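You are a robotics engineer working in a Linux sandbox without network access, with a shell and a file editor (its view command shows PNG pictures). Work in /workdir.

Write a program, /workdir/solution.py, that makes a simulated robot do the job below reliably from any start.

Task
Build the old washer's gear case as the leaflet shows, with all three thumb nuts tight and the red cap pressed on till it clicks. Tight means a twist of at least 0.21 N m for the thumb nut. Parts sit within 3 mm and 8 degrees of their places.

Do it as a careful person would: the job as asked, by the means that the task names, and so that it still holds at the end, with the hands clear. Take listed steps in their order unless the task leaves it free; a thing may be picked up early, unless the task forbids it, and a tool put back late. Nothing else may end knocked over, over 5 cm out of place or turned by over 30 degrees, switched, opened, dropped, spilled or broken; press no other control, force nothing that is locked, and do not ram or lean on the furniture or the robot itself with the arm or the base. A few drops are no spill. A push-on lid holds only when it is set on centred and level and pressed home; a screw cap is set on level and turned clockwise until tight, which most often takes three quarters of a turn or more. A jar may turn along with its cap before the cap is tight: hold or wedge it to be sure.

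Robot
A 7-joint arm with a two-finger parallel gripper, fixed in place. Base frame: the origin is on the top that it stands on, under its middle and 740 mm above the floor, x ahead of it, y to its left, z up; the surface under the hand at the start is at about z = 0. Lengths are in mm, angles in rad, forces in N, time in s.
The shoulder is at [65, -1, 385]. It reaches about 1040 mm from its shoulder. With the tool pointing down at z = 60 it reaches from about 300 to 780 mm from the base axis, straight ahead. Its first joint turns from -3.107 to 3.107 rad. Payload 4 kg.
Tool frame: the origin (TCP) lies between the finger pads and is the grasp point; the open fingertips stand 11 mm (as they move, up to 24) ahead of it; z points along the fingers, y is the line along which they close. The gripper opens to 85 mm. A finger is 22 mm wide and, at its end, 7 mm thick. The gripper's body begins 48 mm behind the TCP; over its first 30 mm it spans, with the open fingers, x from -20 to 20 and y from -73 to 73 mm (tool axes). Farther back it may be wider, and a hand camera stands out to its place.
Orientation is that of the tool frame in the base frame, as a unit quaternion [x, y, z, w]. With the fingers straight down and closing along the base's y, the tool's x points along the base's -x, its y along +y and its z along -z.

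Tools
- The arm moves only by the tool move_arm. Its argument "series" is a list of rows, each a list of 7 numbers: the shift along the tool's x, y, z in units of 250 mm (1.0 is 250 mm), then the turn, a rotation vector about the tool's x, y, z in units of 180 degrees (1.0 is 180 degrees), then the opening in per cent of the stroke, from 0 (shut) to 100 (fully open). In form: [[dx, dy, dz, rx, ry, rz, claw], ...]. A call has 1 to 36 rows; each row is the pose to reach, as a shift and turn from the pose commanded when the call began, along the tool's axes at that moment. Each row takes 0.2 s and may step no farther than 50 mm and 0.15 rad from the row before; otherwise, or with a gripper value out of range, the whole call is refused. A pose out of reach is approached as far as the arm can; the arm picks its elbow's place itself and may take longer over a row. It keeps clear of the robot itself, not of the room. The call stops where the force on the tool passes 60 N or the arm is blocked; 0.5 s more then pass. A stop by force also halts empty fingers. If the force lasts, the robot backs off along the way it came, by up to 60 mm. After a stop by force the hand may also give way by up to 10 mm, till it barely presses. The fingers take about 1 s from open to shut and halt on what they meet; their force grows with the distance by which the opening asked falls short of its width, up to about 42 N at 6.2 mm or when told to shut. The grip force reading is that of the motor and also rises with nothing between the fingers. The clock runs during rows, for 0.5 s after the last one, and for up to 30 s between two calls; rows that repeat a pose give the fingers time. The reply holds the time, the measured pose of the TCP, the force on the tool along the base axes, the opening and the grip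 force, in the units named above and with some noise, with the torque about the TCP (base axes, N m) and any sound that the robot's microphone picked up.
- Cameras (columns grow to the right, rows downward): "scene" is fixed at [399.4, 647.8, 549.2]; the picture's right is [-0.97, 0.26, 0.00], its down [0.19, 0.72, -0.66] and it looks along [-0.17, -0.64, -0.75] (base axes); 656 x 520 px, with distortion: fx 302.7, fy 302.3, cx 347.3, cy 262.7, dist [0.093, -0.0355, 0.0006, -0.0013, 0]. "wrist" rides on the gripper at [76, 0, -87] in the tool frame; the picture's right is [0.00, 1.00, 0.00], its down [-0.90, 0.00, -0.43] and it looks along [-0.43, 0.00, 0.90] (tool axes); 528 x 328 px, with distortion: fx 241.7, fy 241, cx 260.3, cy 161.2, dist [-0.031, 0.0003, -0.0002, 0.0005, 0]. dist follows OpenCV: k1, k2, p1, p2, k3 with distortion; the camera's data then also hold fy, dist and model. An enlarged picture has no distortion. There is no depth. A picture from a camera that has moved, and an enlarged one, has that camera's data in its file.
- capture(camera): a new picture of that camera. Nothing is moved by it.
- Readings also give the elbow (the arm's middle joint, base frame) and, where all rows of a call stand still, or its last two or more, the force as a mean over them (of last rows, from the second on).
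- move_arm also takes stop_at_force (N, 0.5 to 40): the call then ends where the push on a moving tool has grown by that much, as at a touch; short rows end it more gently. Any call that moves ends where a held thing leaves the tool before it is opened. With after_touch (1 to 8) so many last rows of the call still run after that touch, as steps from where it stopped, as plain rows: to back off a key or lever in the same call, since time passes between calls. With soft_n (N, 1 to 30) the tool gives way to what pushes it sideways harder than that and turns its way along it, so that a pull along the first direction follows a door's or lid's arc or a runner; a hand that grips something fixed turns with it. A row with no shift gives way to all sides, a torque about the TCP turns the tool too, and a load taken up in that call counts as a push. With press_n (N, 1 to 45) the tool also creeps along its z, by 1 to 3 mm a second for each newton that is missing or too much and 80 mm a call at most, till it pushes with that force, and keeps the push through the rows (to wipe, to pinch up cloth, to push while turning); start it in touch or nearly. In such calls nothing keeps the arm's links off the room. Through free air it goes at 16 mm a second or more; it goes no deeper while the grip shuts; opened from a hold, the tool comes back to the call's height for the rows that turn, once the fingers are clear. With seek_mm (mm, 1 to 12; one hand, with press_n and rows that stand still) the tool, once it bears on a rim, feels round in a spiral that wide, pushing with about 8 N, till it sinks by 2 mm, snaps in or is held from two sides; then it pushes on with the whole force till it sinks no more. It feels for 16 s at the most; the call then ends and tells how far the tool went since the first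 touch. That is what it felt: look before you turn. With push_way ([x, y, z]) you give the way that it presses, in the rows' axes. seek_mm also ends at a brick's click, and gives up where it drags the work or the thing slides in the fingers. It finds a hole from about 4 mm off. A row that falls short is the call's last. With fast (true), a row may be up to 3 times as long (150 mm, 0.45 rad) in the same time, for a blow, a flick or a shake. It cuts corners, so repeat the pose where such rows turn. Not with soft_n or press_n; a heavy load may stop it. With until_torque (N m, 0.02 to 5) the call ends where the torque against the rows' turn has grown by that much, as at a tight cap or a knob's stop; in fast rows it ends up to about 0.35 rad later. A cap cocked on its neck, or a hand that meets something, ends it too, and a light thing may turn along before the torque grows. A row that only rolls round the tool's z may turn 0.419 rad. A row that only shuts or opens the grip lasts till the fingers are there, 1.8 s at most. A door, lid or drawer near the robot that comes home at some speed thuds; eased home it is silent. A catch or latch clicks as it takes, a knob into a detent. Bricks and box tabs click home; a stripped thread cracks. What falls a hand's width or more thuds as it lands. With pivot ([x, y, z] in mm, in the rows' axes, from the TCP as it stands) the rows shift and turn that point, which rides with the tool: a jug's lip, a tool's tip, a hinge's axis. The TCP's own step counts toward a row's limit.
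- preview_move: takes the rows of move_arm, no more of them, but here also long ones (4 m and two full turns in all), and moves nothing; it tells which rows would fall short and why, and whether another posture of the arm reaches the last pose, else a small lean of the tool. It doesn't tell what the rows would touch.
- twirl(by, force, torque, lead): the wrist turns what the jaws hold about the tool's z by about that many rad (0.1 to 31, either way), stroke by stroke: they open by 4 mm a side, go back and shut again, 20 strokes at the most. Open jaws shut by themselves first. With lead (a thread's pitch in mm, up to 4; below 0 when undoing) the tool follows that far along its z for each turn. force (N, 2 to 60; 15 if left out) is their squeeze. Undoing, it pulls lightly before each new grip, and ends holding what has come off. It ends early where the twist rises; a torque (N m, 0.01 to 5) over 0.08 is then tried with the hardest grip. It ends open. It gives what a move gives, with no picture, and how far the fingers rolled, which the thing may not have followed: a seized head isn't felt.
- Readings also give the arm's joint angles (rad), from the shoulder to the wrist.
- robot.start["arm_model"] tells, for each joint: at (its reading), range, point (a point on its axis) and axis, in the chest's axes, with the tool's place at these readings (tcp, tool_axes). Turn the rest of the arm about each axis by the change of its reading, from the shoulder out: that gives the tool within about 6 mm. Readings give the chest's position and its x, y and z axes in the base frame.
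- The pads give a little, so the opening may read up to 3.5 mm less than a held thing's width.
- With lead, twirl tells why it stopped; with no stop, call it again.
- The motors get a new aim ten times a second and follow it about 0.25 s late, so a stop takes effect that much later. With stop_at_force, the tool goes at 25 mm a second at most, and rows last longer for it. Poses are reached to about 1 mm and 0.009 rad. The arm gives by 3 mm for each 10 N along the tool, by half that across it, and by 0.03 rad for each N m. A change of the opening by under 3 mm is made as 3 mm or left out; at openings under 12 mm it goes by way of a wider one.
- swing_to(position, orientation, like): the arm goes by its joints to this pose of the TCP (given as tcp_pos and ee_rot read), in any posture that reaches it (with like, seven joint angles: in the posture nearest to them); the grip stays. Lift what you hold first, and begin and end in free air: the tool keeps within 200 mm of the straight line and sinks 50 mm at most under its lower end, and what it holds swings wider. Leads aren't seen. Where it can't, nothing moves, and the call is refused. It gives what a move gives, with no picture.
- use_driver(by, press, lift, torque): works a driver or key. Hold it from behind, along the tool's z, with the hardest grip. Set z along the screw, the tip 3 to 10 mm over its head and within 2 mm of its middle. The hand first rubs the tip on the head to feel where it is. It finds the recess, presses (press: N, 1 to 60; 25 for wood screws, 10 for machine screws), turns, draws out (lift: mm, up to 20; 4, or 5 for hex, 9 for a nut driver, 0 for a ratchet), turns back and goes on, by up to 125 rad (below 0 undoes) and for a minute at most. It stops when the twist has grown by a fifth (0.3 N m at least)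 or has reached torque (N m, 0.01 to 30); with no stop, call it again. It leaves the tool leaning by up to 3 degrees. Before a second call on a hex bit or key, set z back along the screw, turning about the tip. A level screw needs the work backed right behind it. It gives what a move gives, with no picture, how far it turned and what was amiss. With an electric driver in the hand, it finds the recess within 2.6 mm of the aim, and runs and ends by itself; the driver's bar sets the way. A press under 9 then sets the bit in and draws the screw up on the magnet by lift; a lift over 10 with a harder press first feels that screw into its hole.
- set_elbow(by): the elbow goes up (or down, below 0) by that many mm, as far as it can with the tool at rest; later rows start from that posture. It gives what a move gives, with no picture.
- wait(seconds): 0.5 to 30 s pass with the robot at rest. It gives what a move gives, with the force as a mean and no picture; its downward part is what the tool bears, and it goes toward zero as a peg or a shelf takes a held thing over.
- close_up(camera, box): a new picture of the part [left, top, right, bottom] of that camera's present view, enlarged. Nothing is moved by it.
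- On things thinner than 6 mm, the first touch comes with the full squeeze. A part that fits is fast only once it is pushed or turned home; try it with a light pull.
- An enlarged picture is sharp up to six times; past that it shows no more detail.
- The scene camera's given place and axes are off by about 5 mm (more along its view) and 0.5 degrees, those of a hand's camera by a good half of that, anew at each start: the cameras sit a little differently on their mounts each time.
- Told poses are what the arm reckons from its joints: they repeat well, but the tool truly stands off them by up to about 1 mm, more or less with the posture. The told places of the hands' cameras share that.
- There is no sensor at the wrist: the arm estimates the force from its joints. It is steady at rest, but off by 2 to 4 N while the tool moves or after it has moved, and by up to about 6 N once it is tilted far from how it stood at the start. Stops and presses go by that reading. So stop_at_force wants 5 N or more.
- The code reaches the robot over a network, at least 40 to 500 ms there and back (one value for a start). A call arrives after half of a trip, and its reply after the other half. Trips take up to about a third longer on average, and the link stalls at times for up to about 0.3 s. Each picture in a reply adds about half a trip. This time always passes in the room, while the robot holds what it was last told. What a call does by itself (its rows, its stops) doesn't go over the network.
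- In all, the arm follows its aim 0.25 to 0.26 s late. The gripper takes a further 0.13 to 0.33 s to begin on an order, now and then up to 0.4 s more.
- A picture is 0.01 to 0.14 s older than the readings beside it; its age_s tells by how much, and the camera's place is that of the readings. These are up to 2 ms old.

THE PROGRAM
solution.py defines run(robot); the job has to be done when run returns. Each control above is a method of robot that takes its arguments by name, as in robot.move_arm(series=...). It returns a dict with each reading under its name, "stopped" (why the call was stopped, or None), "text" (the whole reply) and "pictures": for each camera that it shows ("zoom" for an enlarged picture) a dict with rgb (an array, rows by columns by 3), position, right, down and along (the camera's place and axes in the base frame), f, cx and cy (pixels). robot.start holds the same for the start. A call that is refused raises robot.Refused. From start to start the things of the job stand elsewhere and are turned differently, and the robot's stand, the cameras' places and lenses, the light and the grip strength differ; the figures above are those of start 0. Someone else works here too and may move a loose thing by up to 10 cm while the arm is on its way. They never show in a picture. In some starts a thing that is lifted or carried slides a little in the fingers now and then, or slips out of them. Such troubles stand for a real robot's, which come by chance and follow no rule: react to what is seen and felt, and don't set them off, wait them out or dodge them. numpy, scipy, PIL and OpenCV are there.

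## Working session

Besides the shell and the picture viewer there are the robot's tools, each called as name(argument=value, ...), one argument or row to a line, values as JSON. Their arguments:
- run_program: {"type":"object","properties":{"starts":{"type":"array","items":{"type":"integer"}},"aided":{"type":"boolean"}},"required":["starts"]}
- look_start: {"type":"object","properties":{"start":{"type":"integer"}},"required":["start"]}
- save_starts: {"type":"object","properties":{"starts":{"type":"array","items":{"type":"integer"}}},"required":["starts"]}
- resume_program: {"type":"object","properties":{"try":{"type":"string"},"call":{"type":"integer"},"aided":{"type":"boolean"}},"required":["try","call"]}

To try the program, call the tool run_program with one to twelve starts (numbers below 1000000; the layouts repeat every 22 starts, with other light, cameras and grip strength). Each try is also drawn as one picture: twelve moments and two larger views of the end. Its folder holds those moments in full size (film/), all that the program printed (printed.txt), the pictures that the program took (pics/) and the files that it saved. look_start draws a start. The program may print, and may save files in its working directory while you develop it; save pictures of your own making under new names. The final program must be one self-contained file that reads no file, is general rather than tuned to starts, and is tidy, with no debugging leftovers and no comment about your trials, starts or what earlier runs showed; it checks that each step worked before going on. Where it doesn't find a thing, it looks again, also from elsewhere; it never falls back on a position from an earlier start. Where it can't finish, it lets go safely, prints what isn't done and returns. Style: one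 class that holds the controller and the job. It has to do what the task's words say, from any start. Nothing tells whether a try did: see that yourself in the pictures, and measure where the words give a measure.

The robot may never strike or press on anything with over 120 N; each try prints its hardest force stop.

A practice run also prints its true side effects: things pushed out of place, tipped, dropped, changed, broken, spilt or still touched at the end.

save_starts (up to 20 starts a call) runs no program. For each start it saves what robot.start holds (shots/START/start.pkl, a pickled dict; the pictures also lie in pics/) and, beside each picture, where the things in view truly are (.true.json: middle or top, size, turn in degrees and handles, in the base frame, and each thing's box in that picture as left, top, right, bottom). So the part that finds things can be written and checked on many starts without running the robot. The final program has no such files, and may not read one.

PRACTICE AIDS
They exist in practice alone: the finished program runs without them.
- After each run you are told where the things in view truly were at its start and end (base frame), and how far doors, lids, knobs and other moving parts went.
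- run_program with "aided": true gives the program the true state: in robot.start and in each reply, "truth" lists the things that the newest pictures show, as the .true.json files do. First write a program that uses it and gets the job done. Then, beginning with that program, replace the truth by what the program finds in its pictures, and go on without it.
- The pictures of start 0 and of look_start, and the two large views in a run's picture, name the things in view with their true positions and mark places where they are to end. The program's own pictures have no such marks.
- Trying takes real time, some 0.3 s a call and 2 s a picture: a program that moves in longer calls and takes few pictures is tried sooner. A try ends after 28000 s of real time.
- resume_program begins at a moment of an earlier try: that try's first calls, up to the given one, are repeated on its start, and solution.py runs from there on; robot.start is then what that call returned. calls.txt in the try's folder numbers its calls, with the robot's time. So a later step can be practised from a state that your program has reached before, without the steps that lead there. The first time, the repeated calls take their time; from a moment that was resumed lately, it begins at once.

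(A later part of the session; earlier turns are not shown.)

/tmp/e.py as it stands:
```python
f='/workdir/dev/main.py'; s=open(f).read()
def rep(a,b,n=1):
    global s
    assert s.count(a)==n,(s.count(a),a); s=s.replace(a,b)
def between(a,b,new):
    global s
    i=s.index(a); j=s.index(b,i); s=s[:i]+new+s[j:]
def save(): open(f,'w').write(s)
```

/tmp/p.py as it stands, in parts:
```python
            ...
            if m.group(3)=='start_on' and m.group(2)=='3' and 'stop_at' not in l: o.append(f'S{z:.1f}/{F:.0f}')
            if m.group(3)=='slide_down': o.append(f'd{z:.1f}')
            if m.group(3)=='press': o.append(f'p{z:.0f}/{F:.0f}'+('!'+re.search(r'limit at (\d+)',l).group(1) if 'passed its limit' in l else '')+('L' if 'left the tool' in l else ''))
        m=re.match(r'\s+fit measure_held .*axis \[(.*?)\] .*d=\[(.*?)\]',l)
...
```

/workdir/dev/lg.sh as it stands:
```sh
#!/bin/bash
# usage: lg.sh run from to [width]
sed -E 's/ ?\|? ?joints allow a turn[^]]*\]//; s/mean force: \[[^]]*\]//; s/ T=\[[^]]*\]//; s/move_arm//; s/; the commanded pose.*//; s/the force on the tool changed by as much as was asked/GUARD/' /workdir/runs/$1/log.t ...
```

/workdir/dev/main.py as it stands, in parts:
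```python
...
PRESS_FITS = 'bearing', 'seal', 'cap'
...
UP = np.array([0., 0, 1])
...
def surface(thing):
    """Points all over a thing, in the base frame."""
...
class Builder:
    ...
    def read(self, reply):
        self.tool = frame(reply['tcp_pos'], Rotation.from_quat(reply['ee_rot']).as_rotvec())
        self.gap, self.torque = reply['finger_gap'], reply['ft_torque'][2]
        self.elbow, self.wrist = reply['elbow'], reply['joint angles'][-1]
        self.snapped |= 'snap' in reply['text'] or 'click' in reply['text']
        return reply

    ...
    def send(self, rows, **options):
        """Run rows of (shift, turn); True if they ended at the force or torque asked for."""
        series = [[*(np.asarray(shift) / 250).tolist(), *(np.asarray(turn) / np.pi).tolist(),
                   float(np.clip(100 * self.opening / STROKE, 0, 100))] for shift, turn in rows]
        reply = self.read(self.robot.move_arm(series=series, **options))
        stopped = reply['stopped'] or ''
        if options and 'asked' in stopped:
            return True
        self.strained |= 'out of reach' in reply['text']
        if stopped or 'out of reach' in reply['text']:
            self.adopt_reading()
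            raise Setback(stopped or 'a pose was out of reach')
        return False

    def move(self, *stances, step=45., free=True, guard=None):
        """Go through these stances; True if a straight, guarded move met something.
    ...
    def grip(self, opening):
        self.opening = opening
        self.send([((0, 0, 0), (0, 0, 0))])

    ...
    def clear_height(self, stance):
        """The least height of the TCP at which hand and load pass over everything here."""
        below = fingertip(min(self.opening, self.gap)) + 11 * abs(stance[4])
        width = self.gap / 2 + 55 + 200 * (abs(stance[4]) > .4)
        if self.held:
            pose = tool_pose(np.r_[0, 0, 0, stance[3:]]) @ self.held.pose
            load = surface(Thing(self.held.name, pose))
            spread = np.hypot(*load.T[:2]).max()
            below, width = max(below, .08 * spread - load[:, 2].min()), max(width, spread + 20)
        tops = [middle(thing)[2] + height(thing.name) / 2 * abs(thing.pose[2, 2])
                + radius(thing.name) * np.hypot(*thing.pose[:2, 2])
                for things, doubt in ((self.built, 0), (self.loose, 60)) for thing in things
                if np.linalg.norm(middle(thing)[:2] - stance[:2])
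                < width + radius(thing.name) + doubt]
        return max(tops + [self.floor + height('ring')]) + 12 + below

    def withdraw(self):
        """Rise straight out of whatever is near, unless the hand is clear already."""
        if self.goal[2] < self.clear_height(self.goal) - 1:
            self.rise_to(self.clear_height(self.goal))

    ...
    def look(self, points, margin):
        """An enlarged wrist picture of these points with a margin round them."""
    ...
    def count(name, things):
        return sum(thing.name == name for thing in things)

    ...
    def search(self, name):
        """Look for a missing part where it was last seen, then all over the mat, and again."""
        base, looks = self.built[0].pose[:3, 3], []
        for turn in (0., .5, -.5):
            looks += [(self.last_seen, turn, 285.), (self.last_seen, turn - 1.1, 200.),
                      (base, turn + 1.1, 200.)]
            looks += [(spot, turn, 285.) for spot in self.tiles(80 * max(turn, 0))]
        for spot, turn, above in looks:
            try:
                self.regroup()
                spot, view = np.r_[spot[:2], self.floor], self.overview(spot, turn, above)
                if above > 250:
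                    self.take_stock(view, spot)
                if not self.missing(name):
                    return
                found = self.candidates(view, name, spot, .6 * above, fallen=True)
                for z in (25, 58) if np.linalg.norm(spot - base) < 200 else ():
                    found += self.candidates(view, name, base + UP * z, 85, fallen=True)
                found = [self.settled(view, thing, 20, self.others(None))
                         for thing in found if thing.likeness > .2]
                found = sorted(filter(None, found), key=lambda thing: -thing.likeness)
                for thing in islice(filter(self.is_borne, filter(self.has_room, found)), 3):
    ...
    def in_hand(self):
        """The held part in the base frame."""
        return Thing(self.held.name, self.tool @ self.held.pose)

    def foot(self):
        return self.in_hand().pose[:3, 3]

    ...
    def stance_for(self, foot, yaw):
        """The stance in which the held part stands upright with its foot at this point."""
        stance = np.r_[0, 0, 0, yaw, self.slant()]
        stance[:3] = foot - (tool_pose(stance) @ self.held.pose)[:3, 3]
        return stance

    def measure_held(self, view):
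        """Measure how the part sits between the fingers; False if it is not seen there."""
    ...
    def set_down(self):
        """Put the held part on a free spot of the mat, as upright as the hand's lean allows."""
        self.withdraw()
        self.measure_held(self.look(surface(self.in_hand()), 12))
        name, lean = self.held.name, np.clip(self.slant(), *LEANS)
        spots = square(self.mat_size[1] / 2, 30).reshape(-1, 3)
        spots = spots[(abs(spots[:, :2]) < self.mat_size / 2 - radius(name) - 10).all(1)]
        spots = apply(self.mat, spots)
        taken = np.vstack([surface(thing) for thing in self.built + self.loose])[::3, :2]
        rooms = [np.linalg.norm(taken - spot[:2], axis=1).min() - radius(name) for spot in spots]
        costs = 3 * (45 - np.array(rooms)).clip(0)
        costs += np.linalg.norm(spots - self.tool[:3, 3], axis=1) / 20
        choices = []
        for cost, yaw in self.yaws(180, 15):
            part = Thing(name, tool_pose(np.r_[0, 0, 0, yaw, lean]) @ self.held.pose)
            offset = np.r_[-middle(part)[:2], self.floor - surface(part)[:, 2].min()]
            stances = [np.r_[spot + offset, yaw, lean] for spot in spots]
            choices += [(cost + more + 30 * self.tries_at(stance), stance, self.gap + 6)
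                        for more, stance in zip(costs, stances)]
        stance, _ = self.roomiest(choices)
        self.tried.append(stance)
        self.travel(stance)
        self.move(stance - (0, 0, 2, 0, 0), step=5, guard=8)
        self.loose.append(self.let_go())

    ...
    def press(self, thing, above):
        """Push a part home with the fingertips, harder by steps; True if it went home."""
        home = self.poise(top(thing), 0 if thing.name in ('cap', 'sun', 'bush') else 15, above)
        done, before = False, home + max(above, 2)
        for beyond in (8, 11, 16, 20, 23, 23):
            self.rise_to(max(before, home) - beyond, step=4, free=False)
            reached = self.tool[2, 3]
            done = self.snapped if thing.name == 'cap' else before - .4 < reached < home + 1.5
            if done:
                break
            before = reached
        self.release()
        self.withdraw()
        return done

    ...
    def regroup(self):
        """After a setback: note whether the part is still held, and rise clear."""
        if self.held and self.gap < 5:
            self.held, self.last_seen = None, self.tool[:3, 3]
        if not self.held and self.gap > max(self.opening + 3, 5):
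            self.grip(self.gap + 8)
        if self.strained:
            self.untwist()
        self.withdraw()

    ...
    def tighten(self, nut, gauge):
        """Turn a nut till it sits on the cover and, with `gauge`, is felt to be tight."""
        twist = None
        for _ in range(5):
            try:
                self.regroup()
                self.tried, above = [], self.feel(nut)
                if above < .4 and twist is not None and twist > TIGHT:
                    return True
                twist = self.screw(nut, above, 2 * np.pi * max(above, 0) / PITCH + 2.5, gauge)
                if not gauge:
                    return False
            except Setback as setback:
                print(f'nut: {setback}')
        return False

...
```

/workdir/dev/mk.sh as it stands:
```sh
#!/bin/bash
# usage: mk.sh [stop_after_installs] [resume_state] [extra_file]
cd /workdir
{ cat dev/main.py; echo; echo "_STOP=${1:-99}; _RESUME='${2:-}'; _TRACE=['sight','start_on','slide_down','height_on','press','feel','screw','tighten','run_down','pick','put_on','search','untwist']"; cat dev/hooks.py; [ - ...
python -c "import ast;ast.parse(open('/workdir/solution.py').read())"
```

```bash
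cd /workdir; sed -i "s/            if m.group(3)=='slide_down': o.append(f'd{z:.1f}')/            if m.group(3) in ('slide_down','_slide'): o.append(f'd{z:.1f}')\n            if m.group(3) in ('_wiggle','wiggle'): o.append(f'W{z:.1f}\/{F:.0f}')/; s/if m.group(3)=='press'/if m.group(3) in ('press','_press')/" /tmp/p.py; sed -i "s/^        m=re.match(r'\\\\s+-> height_on/        if l.startswith('MODE'): o.insert(0,l.replace(' ',''))\n&/" /tmp/p.py; python /tmp/p.py planet 024 | sed -E 's/ax[^ ]* //g; s/024_start//' | sort -k2,2 | cut -c1-220
```

```text
2203 MODE0 @88 S94.4/1 d80.1 W80.0/8 d79.7 W79.7/10 H1.87 p82/2 p82/11 H0.97
2204 MODE0 @161 S94.6/-0 d80.4 W80.3/10 d80.0 W80.0/10 d79.8 W79.9/12 H1.47
2206 MODE0 @126 S94.9/1 d94.6 W94.5/9 d93.9 W89.8/0 d73.0 H0.46
2212 MODE0 @171 S96.1/2 d96.1 W95.9/9 H20.7 p89/0 p84/1 W82.3/12 H0.22
2214 MODE0 @115 S94.4/-1 d73.0 H0.35
2216 MODE0 @160 S94.7/2 d94.7 W94.5/10 H18.5 p82/8 p82/12 H1.17
4400 MODE0 @159 S94.0/3 d72.6 H0.93
4401 MODE0 @144 S95.5/-0 d95.2 W90.7/0 d73.7 H-0.4
4407 MODE0 @88 S94.8/4 d73.5 H0.68
4417 MODE0 @153 S95.8/-1 d81.2 W81.1/9 d81.1 W81.1/10 H3.30 p82/7 p82/11 H-0.1
4418 MODE0 @114 S97.7/6 d96.0 W92.2/0 d81.3 W76.7/2 d73.3 H0.17
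4422 MODE0 @118 S95.4/2 d95.4 W90.6/0 d73.5 H1.59
2203 MODE1 @118 S94.9/3 d94.8 W90.0/-0 d73.1 H0.46
2204 MODE1 @88 S95.5/2 d95.2 W95.1/9 d94.2 W90.8/0 d73.5 H-0.0
2206 MODE1 @147 HNone S95.7/2 d73.9 H0.54
2212 MODE1 @88 S94.3/0 d79.7 W79.6/8 d79.5 W79.5/11 H2.06 p82/7 p82/11 H0.52
2214 MODE1 @132 S97.5/7 d96.3 W92.4/-2 d73.9 H0.38
2216 MODE1 @88 S97.1/5 d73.4 H0.67
4400 MODE1 @88 S95.0/4 d94.9 W89.7/-0 d73.4 H0.62
4401 MODE1 @163 S95.1/2 d95.1 W90.5/-1 d73.1 H0.07
4407 MODE1 @105 S94.7/1 d93.9 W89.1/-1 d72.9 H0.11
4417 MODE1 @184 S95.3/1 d95.2 W90.4/-2 d73.9 H1.08
4418 MODE1 @135 S94.3/1 d73.3 H-0.1
4422 MODE1 @137 S95.5/1 d74.4 H0.28
2203 MODE2 @137 S95.7/0 H21.4 p91/0 p86/1 W82.3/10 H0.87
2204 MODE2 @109 S95.4/-1 H18.2 p83/0 p82/10 H0.62
2206 MODE2 @176 S95.8/1 H22.1 p87/1 p82/-0 H0.23
2212 MODE2 @118 S94.8/1 H18.5 p82/7 p82/11 H0.09
2214 MODE2 @151 S98.1/4 H24.0 p104/0 p99/-0 W92.4/-2 p82/1 p82/11 H0.29
2216 MODE2 @105 S93.4/-0 H14.8 p82/2 p82/12 H0.85
4400 MODE2 @107 S93.6/2 H14.8 p82/8 p82/13 H0.88
4401 MODE2 @88 S95.2/1 H19.4 p98/-1 p93/1 W85.9/-0 p82/6 p82/10 H0.37
4407 MODE2 @124 S95.1/-1 H20.8 p89/0 p89/10 W88.7/15 p89/21 p89/11 W88.8/15 H1.95 p82/7 p82/11 H0.20
4417 MODE2 @88 S98.1/5 H24.1 p106/0 p101/-1 W99.9/10 p100/4 p95/0L H14.3 p89/-1 p84/-0 W82.1/11 H0.28
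4418 MODE2 @152 S95.4/0 H20.8 p82/7 p82/11 H0.64
4422 MODE2 @154 S94.7/1 H14.9 p89/2 p84/2 W82.7/12 H0.62
2203 MODE3 @164 S95.4/1 H13.1 p89/1 p89/11 W89.2/14 p88/-0 p84/1 W82.1/9 H0.46
2204 MODE3 @135 S95.0/1 H18.9 p82/2 p82/13 H-1.5
2206 MODE3 @96 S95.8/2 H21.9 p99/2 p99/10 W91.8/1 p88/1 p84/-0 W81.8/10 H0.54
2212 MODE3 @145 S95.9/1 H18.5 p82/7 p82/13 H0.14
2214 MODE3 @88 S95.0/0 H18.4 p89/1 p84/-1 W82.3/9 H0.77
2216 MODE3 @131 S94.7/1 H20.8 p96/-0 p92/1 W85.5/-1 p82/2 p82/14 H0.66
4400 MODE3 @133 S95.2/2 H18.3 p82/8 p82/13 H0.32
4401 MODE3 @117 S95.6/-1 H19.9 p89/-0 p84/-0 W82.2/9 H-0.0
4407 MODE3 @164 S94.4/-0 H18.4 p89/-0 p89/10 W88.9/14 p89/21 p89/10 W82.3/-1 H0.15
4417 MODE3 @127 S95.2/-0 H17.7 p82/0 p82/10 H0.06
4418 MODE3 @88 S95.1/2 H17.7 p82/7 p82/11 H0.48
4422 MODE3 @88 S95.4/1 H17.8 p90/2 p90/11 W89.6/14 p89/20 p90/13 W89.5/13 H-1.6
```

```bash
cd /workdir; python - <<'E'
exec(open('/tmp/e.py').read())
rep("""                return True
            if self.foot()[2] > before[2] - .3:
""","""                return True
            if self.held.name == 'planet':
                # A planet that has caught on its bush comes free with a twist under a light push.
                deeper = self.foot() - 4.5 * UP
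                self.move(*(self.stance_for(deeper, yaw + turn) for turn in (0, .25, -.25, 0)),
                          step=4, free=False)
            if self.foot()[2] > before[2] - .3:
""")
rep("""        \"\"\"Push a part home with the fingertips, harder by steps; True if it went home.\"\"\"
""","""        \"\"\"Push a part home with the fingertips; True if it went home.

        A press fit is pushed harder by steps, a loose one only lightly: if it has caught, it
        would give with a jerk, and it comes free when the push is taken off.
        \"\"\"
""")
rep("""        for beyond in (8, 11, 16, 20, 23, 23):
""","""        limit = 23 if thing.name in PRESS_FITS else min(6 + len(self.tried), 16)
        for beyond in np.minimum((8, 11, 16, 20, 23, 23), limit):
""")
save()
E
n=$(grep -n "== install 2[0-9] pulley\|== install [0-9]* pulley" runs/023_start4424/log.txt); echo $n; c=$(echo $n | sed -E 's/.*at call ([0-9]+).*/\1/'); dev/lg.sh 023_start4424 $c $((c+42)) 230
```

```text
1104:== install 18 pulley at call 799 t=1154 real=3449
   fit height_on seal [350.99, 346.59, 80.51] axis [0.002, 0.015] head 30.0 score 0.67 tint [0.81, 0.0] d=[0.5, 0.4, -0.1]
  -> height_on -0.0769208806373598
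== install 18 pulley at call 799 t=1154 real=3449
#800 t=1159 r=3 [13] travel<locate  p=[27.6, 344.7, 82.4] F=[-1.0, -1.5, 0.5] gap=61.4 gf=0.1 j7=-0.24 
   fit recognise pulley [28.4, 345.03, 7.88] axis [0.0, 0.0] head 0.0 score 0.79 tint [0.99, 0.04] d=[0.8, 0.7, 0.3]
  -> locate pulley 28,344,8 0.79 => pulley 28,345,8 0.77
#802 t=1160 r=1 [3] travel<pick  p=[28.7, 344.5, 76.4] F=[0.0, -0.9, 0.3] gap=65.5 gf=0.0 j7=-0.24 
#803 t=1163 r=2 [10] pick<install {'stop_at_force': 10} p=[28.4, 344.7, 30.5] F=[0.6, -0.7, 0.5] gap=65.5 gf=0.0 j7=-0.24 
#804 t=1165 r=12 [1] grip<pick  p=[28.4, 344.6, 30.6] F=[0.6, -0.6, 0.9] gap=55.5 gf=40.3 j7=-0.24 
  -> pick None
#805 t=1166 r=5 [14] travel<sight  p=[84.2, 340.1, 82.7] F=[-0.6, -1.2, 0.1] gap=40.3 gf=1.5 j7=-0.13 stopped in row 4: the held thing left the tool
  !! sight: Setback stopped in row 4: the held thing left the tool
  !! put_on: Setback stopped in row 4: the held thing left the tool
#806 t=1169 r=2 [11] travel<sight  p=[351.2, 316.4, 154.3] F=[-0.4, -1.1, 1.4] gap=0.0 gf=25.9 j7=0.48 
   fit measure_held pulley [351.33, 315.47, 128.03] axis [0.003, -0.027] head -0.2 score 0.01 tint [0.61, 0.36] d=[0.2, -1.2, -3.3]
   fit measure_held pulley [358.55, 290.08, 111.95] axis [0.004, 0.326] head -0.2 score 0.04 tint [0.64, 0.36] d=[7.4, -25.8, -19.4]
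   fit measure_held pulley [351.66, 317.09, 131.43] axis [0.003, 0.002] head -0.2 score 0.01 tint [0.52, 0.36] d=[0.5, 0.4, 0.1]
   fit measure_held pulley [358.11, 297.8, 125.98] axis [0.004, 0.363] head -0.2 score 0.08 tint [0.65, 0.43] d=[7.0, -18.0, -5.4]
#809 t=1173 r=3 [8] travel<set_down  p=[198.7, 296.4, 83.4] F=[0.8, 0.1, 0.1] gap=0.0 gf=24.7 j7=0.10 
#810 t=1176 r=8 [11] set_down<sight {'stop_at_force': 8} p=[198.4, 295.7, 31.7] F=[-0.3, 0.7, 1.7] gap=0.0 gf=25.4 j7=0.09 stopped in row 11: GUARD
#811 t=1177 r=6 [1] release<let_go  p=[198.4, 295.7, 31.7] F=[0.0, 0.4, 1.4] gap=0.0 gf=25.1 j7=0.09 
#812 t=1178 r=8 [1] grip<release  p=[198.2, 295.6, 32.0] F=[-1.5, 0.5, 2.7] gap=5.9 gf=0.1 j7=0.09 
#813 t=1179 r=4 [2] let_go<set_down  p=[198.4, 295.5, 82.1] F=[0.0, 0.5, 0.3] gap=5.9 gf=0.0 j7=0.10 
  !! sight: Setback it was not seen in the hand
  !! put_on: Setback it was not seen in the hand
#814 t=1181 r=1 [8] travel<height_on  p=[350.9, 346.7, 168.4] F=[-0.7, 0.2, -0.1] gap=5.9 gf=0.0 j7=0.45 
   fit height_on pulley [350.77, 343.36, 90.31] axis [-0.004, -0.017] head 30.0 score 0.12 tint [0.67, 0.79] d=[0.3, -2.8, -0.3]
   fit height_on pulley [351.72, 345.13, 94.49] axis [-0.042, -0.135] head 29.8 score 0.13 tint [0.71, 0.82] d=[1.2, -1.0, 3.9]
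#816 t=1185 r=3 [10] travel<height_on  p=[349.9, 347.1, 169.0] F=[-0.5, -0.2, 0.5] gap=5.9 gf=0.0 j7=-0.33 
   fit height_on pulley [348.18, 345.72, 117.29] axis [0.007, -0.008] head 30.0 score 0.14 tint [0.65, 0.54] d=[-2.3, -0.5, 26.7]
   fit height_on pulley [348.74, 344.68, 117.3] axis [-0.029, 0.064] head 30.0 score 0.17 tint [0.63, 0.57] d=[-1.8, -1.5, 26.7]
  -> height_on None
#818 t=1190 r=3 [14] travel<locate  p=[198.3, 295.7, 81.2] F=[-0.1, -0.6, 0.5] gap=61.4 gf=0.1 j7=0.04 
   fit recognise pulley [212.12, 282.48, 1.77] axis [0.001, -0.0] head -0.2 score 0.06 tint [0.0, 0.0] d=[13.8, -13.5, -6.9]
   fit recognise pulley [211.88, 285.82, 5.85] axis [0.001, -0.0] head -0.2 score 0.08 tint [0.0, 0.0] d=[13.5, -10.2, -2.8]
  -> locate pulley 198,296,9 1.00 => None
  !! pick: Setback it is no longer where it was
#821 t=1194 r=2 [1] withdraw<regroup  p=[198.5, 296.1, 111.7] F=[-0.6, -0.2, 0.5] gap=61.4 gf=0.0 j7=0.05 
#822 t=1196 r=1 [8] travel<height_on  p=[350.4, 345.2, 168.7] F=[-0.1, 0.0, -0.2] gap=61.4 gf=0.1 j7=0.41 
   fit height_on pulley [351.0, 345.54, 93.88] axis [-0.005, 0.0] head 30.0 score 0.14 tint [0.76, 0.82] d=[0.5, -0.6, 3.3]
   fit height_on pulley [351.41, 346.11, 94.58] axis [0.05, -0.054] head 30.0 score 0.14 tint [0.8, 0.89] d=[0.9, -0.1, 4.0]
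#824 t=1200 r=3 [10] travel<height_on  p=[350.6, 346.2, 168.9] F=[0.7, -1.2, 1.1] gap=61.4 gf=0.0 j7=-0.35 
   fit height_on pulley [347.29, 344.42, 87.58] axis [0.003, -0.012] head 30.0 score 0.12 tint [0.75, 0.82] d=[-3.2, -1.8, -3.0]
   fit height_on pulley [347.99, 344.88, 88.89] axis [-0.064, -0.131] head 29.9 score 0.18 tint [0.8, 0.82] d=[-2.5, -1.3, -1.7]
  -> height_on None
#826 t=1205 r=3 [14] travel<overview  p=[198.4, 316.1, 292.7] F=[0.1, -0.9, 2.0] gap=85.1 gf=0.2 j7=0.27 
  -> take_stock cap 489,265,8 0.71; pulley 27,346,8 0.71
  -> search None
#828 t=1208 r=2 [10] travel<locate  p=[27.1, 345.3, 75.5] F=[-1.7, 0.2, -0.9] gap=62.5 gf=0.0 j7=-0.54 
   fit recognise pulley [27.71, 346.38, 7.76] axis [0.0, 0.0] head 0.0 score 0.81 tint [0.99, 0.0] d=[0.6, 0.5, 0.2]
  -> locate pulley 27,346,8 0.71 => pulley 28,346,8 0.81
#830 t=1210 r=1 [7] travel<pick  p=[27.6, 346.4, 76.5] F=[0.4, 0.0, 2.6] gap=66.2 gf=0.0 j7=-0.82 
#831 t=1213 r=2 [10] pick<install {'stop_at_force': 10} p=[27.1, 346.6, 30.7] F=[0.2, -1.1, -0.1] gap=66.2 gf=0.0 j7=-0.82 
#832 t=1215 r=10 [1] grip<pick  p=[27.3, 346.2, 30.8] F=[0.3, -0.2, 0.3] gap=55.1 gf=40.1 j7=-0.82 
  -> pick None
#833 t=1218 r=7 [14] travel<sight  p=[351.1, 316.0, 154.2] F=[-0.6, 0.5, -0.4] gap=55.1 gf=40.2 j7=0.33 
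   fit measure_held pulley [350.78, 316.17, 131.39] axis [0.004, 0.003] head 30.1 score 0.73 tint [1.0, 0.79] d=[-0.2, -0.1, 0.4]
   fit sight sun tip [350.76, 346.21, 110.58] axis [0.0, 0.0] head 0.0 score 0.79 tint [0.85, 0.42] d=[0.2, 0.0, 0.0]
  -> sight None
#835 t=1220 r=1 [1] start_on<put_on  p=[350.8, 346.0, 153.4] F=[0.4, -0.9, -0.7] gap=55.1 gf=41.0 j7=0.30 
#836 t=1221 r=1 [2] start_on<put_on {'stop_at_force': 10} p=[351.0, 345.9, 146.6] F=[1.3, 0.3, -0.1] gap=55.1 gf=39.8 j7=0.30 
#837 t=1221 r=1 [1] start_on<put_on  p=[351.2, 345.9, 141.1] F=[1.0, 0.2, 1.9] gap=55.1 gf=40.4 j7=0.29 
#838 t=1222 r=2 [3] start_on<put_on  p=[350.9, 346.4, 134.9] F=[0.5, 1.1, 0.1] gap=55.1 gf=40.5 j7=0.29 
  -> start_on True
#839 t=1224 r=9 [6] slide_down<put_on {'stop_at_force': 12} p=[351.6, 346.4, 113.6] F=[-0.6, 0.2, 3.5] gap=55.1 gf=40.7 j7=0.27 
  -> slide_down True
#840 t=1225 r=8 [1] release<let_go  p=[351.6, 346.5, 113.6] F=[0.4, -0.4, 2.8] gap=55.1 gf=40.7 j7=0.27 
#841 t=1226 r=8 [1] grip<release  p=[351.2, 346.3, 112.5] F=[0.9, 0.0, 0.2] gap=61.0 gf=0.1 j7=0.27 
```

```bash
cd /workdir; python - <<'E'
exec(open('/tmp/e.py').read())
rep("""        if self.held and self.gap < 5:
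            self.held, self.last_seen = None, self.tool[:3, 3]
""","""        if self.held:
            self.grip(0)
            if self.gap < 5:
                self.held, self.last_seen = None, self.tool[:3, 3]
""")
rep("""        self.withdraw()
        self.measure_held(self.look(surface(self.in_hand()), 12))
""","""        self.regroup()
        if not self.held:
            return
        self.measure_held(self.look(surface(self.in_hand()), 12))
""")
save()
E
for d in runs/023_start*; do echo "$d $(grep -E -- '-> (screw [0-9-]|tighten True|tighten False)' $d/log.txt | sed -E 's/ +-> //; s/(screw [-0-9.]{5})[0-9]*/\1/; s/tighten False/./; s/tighten True/OK/' | tr '\n' ' ')  feel: $(grep -- '-> feel' $d/log.txt | tail -6 | awk '{printf "%.2f ", $3}')"; done; n=$(grep -n -- '-> screw [0-9]' runs/023_start4406/log.txt | head -1 | cut -d: -f1); sed -n "$((n-28)),$((n+8))p" runs/023_start4406/log.txt | cut -c1-250
```

```text
runs/023_start2209 . . . screw 0.391 OK screw 0.290 OK screw 0.246 OK   feel: 0.24 0.34 0.14 0.04 0.34 0.14 
runs/023_start2216 . . . screw 0.403 OK screw 0.318 OK screw 0.296 OK   feel: -0.15 -0.15 0.05 -0.05 -0.05 0.05 
runs/023_start2217 . . . screw 0.336 OK screw 0.319 OK screw 0.224 OK   feel: 0.35 0.25 0.35 0.15 0.25 0.25 
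runs/023_start2222 . . . screw 0.422 OK screw 0.272 OK screw 0.245 OK   feel: -0.06 0.04 0.04 -0.06 0.14 -0.06 
runs/023_start4400 . . . screw 0.193 screw 0.227 OK screw 0.437 OK screw 0.247 OK   feel: -0.26 -0.16 -0.26 0.14 0.04 0.14 
runs/023_start4406 . . . screw 0.323 screw 0.434 OK screw 0.254 OK screw 0.396 OK   feel: 0.44 0.34 0.34 0.34 0.34 0.14 
runs/023_start4412 . . . screw 0.326 OK screw 0.385 OK screw 0.308 OK   feel: 0.14 0.34 0.04 0.24 0.24 0.14 
runs/023_start4418 . . . screw 0.253 OK screw 0.406 OK screw 0.366 OK   feel: 0.05 0.05 0.15 0.05 0.15 0.05 
runs/023_start4422   feel: 
runs/023_start4424 . . . screw 0.368 OK screw 0.321 OK screw 0.230 OK   feel: -0.05 -0.15 0.05 -0.25 0.05 -0.15 
#626 t=964 r=6 move_arm[6] touch<feel {'stop_at_force': 7} p=[411.3, 381.7, 105.2] F=[0.6, 0.4, 0.7] T=[-0.04, 0.22, 0.0] gap=15.1 gf=0.1 j7=0.40 stopped in row 6: the force on the tool changed by as much as was asked; the commanded pose now lies on 
#627 t=965 r=6 move_arm[1] touch<feel  p=[411.5, 381.9, 105.2] F=[-0.2, -0.8, 5.5] T=[-0.09, 0.31, 0.01] gap=15.5 gf=0.5 j7=0.40 
#628 t=966 r=5 move_arm[1] feel<tighten  p=[411.9, 381.3, 115.2] F=[0.4, 0.3, -1.2] T=[0.03, 0.08, -0.1] gap=15.1 gf=0.1 j7=0.41 
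  -> feel 0.3448542507975674
#629 t=967 r=1 move_arm[1] grip<screw  p=[411.9, 381.2, 115.1] F=[0.3, 0.3, -1.2] T=[0.02, 0.07, -0.09] gap=37.1 gf=0.0 j7=0.41 
#630 t=969 r=1 move_arm[4] roll<screw  p=[411.5, 381.8, 115.1] F=[-0.3, 0.8, 1.0] T=[-0.07, 0.07, 0.0] gap=37.1 gf=0.0 j7=1.36 
#631 t=970 r=1 move_arm[1] roll<twist  p=[411.8, 380.8, 115.2] F=[0.0, -0.7, 0.3] T=[0.08, 0.05, 0.03] gap=37.1 gf=0.0 j7=1.32 
#632 t=970 r=1 move_arm[1] roll<twist  p=[411.3, 381.6, 114.8] F=[0.7, 0.8, -0.9] T=[0.0, 0.17, 0.05] gap=37.1 gf=0.0 j7=1.27 
#633 t=971 r=1 move_arm[1] roll<twist  p=[412.1, 382.2, 115.0] F=[1.5, 1.1, 0.8] T=[-0.06, 0.28, 0.03] gap=37.1 gf=0.2 j7=1.23 
#634 t=972 r=1 move_arm[1] roll<twist  p=[411.3, 381.4, 114.9] F=[0.3, 0.0, 0.0] T=[0.11, 0.07, 0.11] gap=37.1 gf=0.2 j7=1.18 
#635 t=973 r=1 move_arm[1] roll<twist  p=[411.6, 381.2, 115.6] F=[1.2, 0.6, -0.3] T=[-0.04, 0.2, 0.01] gap=37.1 gf=0.0 j7=1.14 
#636 t=974 r=1 move_arm[1] roll<twist  p=[411.6, 381.3, 115.6] F=[1.3, 1.3, 0.3] T=[-0.19, 0.3, -0.04] gap=37.1 gf=0.1 j7=1.09 
#637 t=974 r=1 move_arm[1] roll<twist  p=[411.4, 381.2, 115.5] F=[1.0, 0.5, 0.4] T=[-0.05, 0.22, 0.0] gap=37.1 gf=0.1 j7=1.05 
#638 t=975 r=1 move_arm[1] roll<twist  p=[411.6, 381.2, 115.6] F=[0.5, 0.7, -0.2] T=[-0.07, 0.25, -0.09] gap=37.1 gf=0.0 j7=1.01 
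#639 t=976 r=1 move_arm[1] roll<twist  p=[411.7, 381.3, 115.4] F=[0.9, 1.5, -0.2] T=[-0.22, 0.39, -0.04] gap=37.1 gf=0.0 j7=0.96 
#640 t=977 r=1 move_arm[1] roll<twist  p=[411.7, 381.2, 115.2] F=[0.7, 1.5, 0.4] T=[-0.09, 0.24, -0.09] gap=37.1 gf=0.1 j7=0.92 
#641 t=978 r=1 move_arm[4] screw<tighten  p=[411.7, 381.8, 93.1] F=[0.8, -0.1, -0.2] T=[0.23, 0.1, -0.03] gap=37.1 gf=0.1 j7=1.35 
#642 t=979 r=6 move_arm[1] grip<screw  p=[411.7, 381.4, 93.1] F=[0.7, -1.3, 0.9] T=[0.07, 0.17, -0.09] gap=26.6 gf=32.6 j7=1.35 
#643 t=980 r=8 move_arm[11] roll<screw {'until_torque': 0.525} p=[411.8, 381.3, 92.8] F=[-0.5, -0.2, -0.2] T=[0.12, 0.29, -0.12] gap=27.7 gf=32.8 j7=1.28 stopped in row 2: the torque grew by the amount asked; the commanded pose is now the measured on
#644 t=981 r=6 move_arm[1] roll<twist  p=[411.8, 381.4, 92.8] F=[-0.5, -0.4, 0.9] T=[0.09, 0.17, 0.44] gap=27.7 gf=32.8 j7=1.25 
#645 t=982 r=6 move_arm[1] roll<twist  p=[411.7, 381.4, 92.8] F=[0.0, -0.7, 2.0] T=[0.21, 0.15, 0.5] gap=28.1 gf=33.2 j7=1.21 
#646 t=982 r=6 move_arm[1] roll<twist  p=[411.4, 381.6, 92.8] F=[1.1, -0.2, 0.1] T=[0.28, 0.26, 0.47] gap=28.1 gf=32.9 j7=1.16 
#647 t=983 r=6 move_arm[1] roll<twist  p=[411.7, 381.6, 92.8] F=[-0.9, 0.0, 0.6] T=[0.15, 0.13, 0.35] gap=28.1 gf=32.6 j7=1.12 
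#648 t=985 r=12 move_arm[1] roll<twist  p=[412.2, 381.3, 92.8] F=[1.4, 0.4, 1.4] T=[-0.18, 0.07, 0.03] gap=28.1 gf=33.3 j7=1.07 
#649 t=986 r=6 move_arm[1] roll<twist  p=[411.6, 381.7, 92.8] F=[1.7, -0.8, 1.2] T=[-0.28, 0.1, 0.23] gap=27.7 gf=32.6 j7=1.03 
#650 t=986 r=6 move_arm[1] roll<twist  p=[411.1, 381.8, 92.9] F=[0.6, 0.0, 1.2] T=[-0.12, 0.15, 0.22] gap=27.7 gf=32.7 j7=0.98 
#651 t=987 r=5 move_arm[1] grip<screw  p=[411.2, 381.8, 92.9] F=[0.6, 0.3, 0.5] T=[0.0, 0.1, 0.04] gap=37.4 gf=0.1 j7=0.97 
#652 t=988 r=1 move_arm[2] withdraw<screw  p=[411.4, 381.7, 152.3] F=[1.2, 1.2, -0.2] T=[-0.1, 0.19, 0.04] gap=37.4 gf=0.1 j7=1.02 
  -> screw 0.323
#653 t=991 r=2 move_arm[10] travel<poise  p=[411.8, 382.2, 151.3] F=[1.7, 0.8, 0.2] T=[-0.07, 0.26, -0.06] gap=37.4 gf=0.1 j7=0.23 
#654 t=992 r=1 move_arm[1] grip<poise  p=[411.7, 382.2, 151.2] F=[1.7, 0.7, 0.2] T=[-0.07, 0.25, -0.07] gap=14.4 gf=0.1 j7=0.23 
#655 t=993 r=1 move_arm[1] poise<feel  p=[411.7, 381.2, 119.5] F=[1.3, 0.8, -0.2] T=[0.01, 0.3, 0.01] gap=14.4 gf=0.0 j7=0.20 
#656 t=995 r=7 move_arm[6] touch<feel {'stop_at_force': 7} p=[412.1, 381.8, 105.3] F=[0.6, 0.7, 0.7] T=[0.0, 0.26, 0.04] gap=14.4 gf=0.0 j7=0.18 stopped in row 6: the force on the tool changed by as much as was asked; the commanded pose now lies on t
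#657 t=996 r=7 move_arm[1] touch<feel  p=[412.3, 381.8, 105.3] F=[-0.5, -0.8, 6.0] T=[-0.05, 0.31, 0.03] gap=14.8 gf=0.1 j7=0.18 
#658 t=997 r=4 move_arm[1] feel<tighten  p=[411.2, 381.5, 115.1] F=[1.1, 0.9, -0.4] T=[-0.14, 0.27, 0.05] gap=14.4 gf=0.0 j7=0.19 
  -> feel 0.4448542507975617
#659 t=998 r=1 move_arm[1] grip<screw  p=[411.2, 381.6, 115.1] F=[1.3, 1.0, -0.4] T=[-0.14, 0.29, 0.05] gap=37.4 gf=0.0 j7=0.19 
```

```bash
cd /workdir; python - <<'E'
exec(open('/tmp/e.py').read())
rep("if above < .4 and twist","if above < .6 and twist")
save()
import ast,collections
src=open('/workdir/dev/main.py').read(); t=ast.parse(src)
names=collections.Counter(n.id for n in ast.walk(t) if isinstance(n,ast.Name) and isinstance(n.ctx,ast.Load))
attrs=collections.Counter(n.attr for n in ast.walk(t) if isinstance(n,ast.Attribute) and isinstance(n.ctx,ast.Load))
for n in ast.walk(t):
    if isinstance(n,(ast.Import,ast.ImportFrom)):
        for a in n.names:
            if not names[(a.asname or a.name)]: print('unused import',a.name)
    if isinstance(n,ast.FunctionDef):
        if not names[n.name] and not attrs[n.name]: print('unused def',n.name)
        loads={m.id for m in ast.walk(n) if isinstance(m,ast.Name) and isinstance(m.ctx,ast.Load)}
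        for m in ast.walk(n):
            if isinstance(m,ast.Name) and isinstance(m.ctx,ast.Store) and m.id not in loads and m.id!='_': print('unused local',n.name,m.id)
        for a in n.args.args:
            if a.arg not in loads: print('unused arg',n.name,a.arg)
    if isinstance(n,ast.Attribute) and isinstance(n.ctx,ast.Store) and not attrs[n.attr]: print('unused attr',n.attr)
for n in t.body:
    if isinstance(n,ast.Assign):
        for m in ast.walk(n.targets[0]):
            if isinstance(m,ast.Name) and not names[m.id]: print('unused const',m.id)
print(max(map(len,src.split('\n'))), src.count('\n'))
E
cp dev/main.py dev/main_v6.py; dev/mk.sh
```

```text
unused def __init__
100 1468
```

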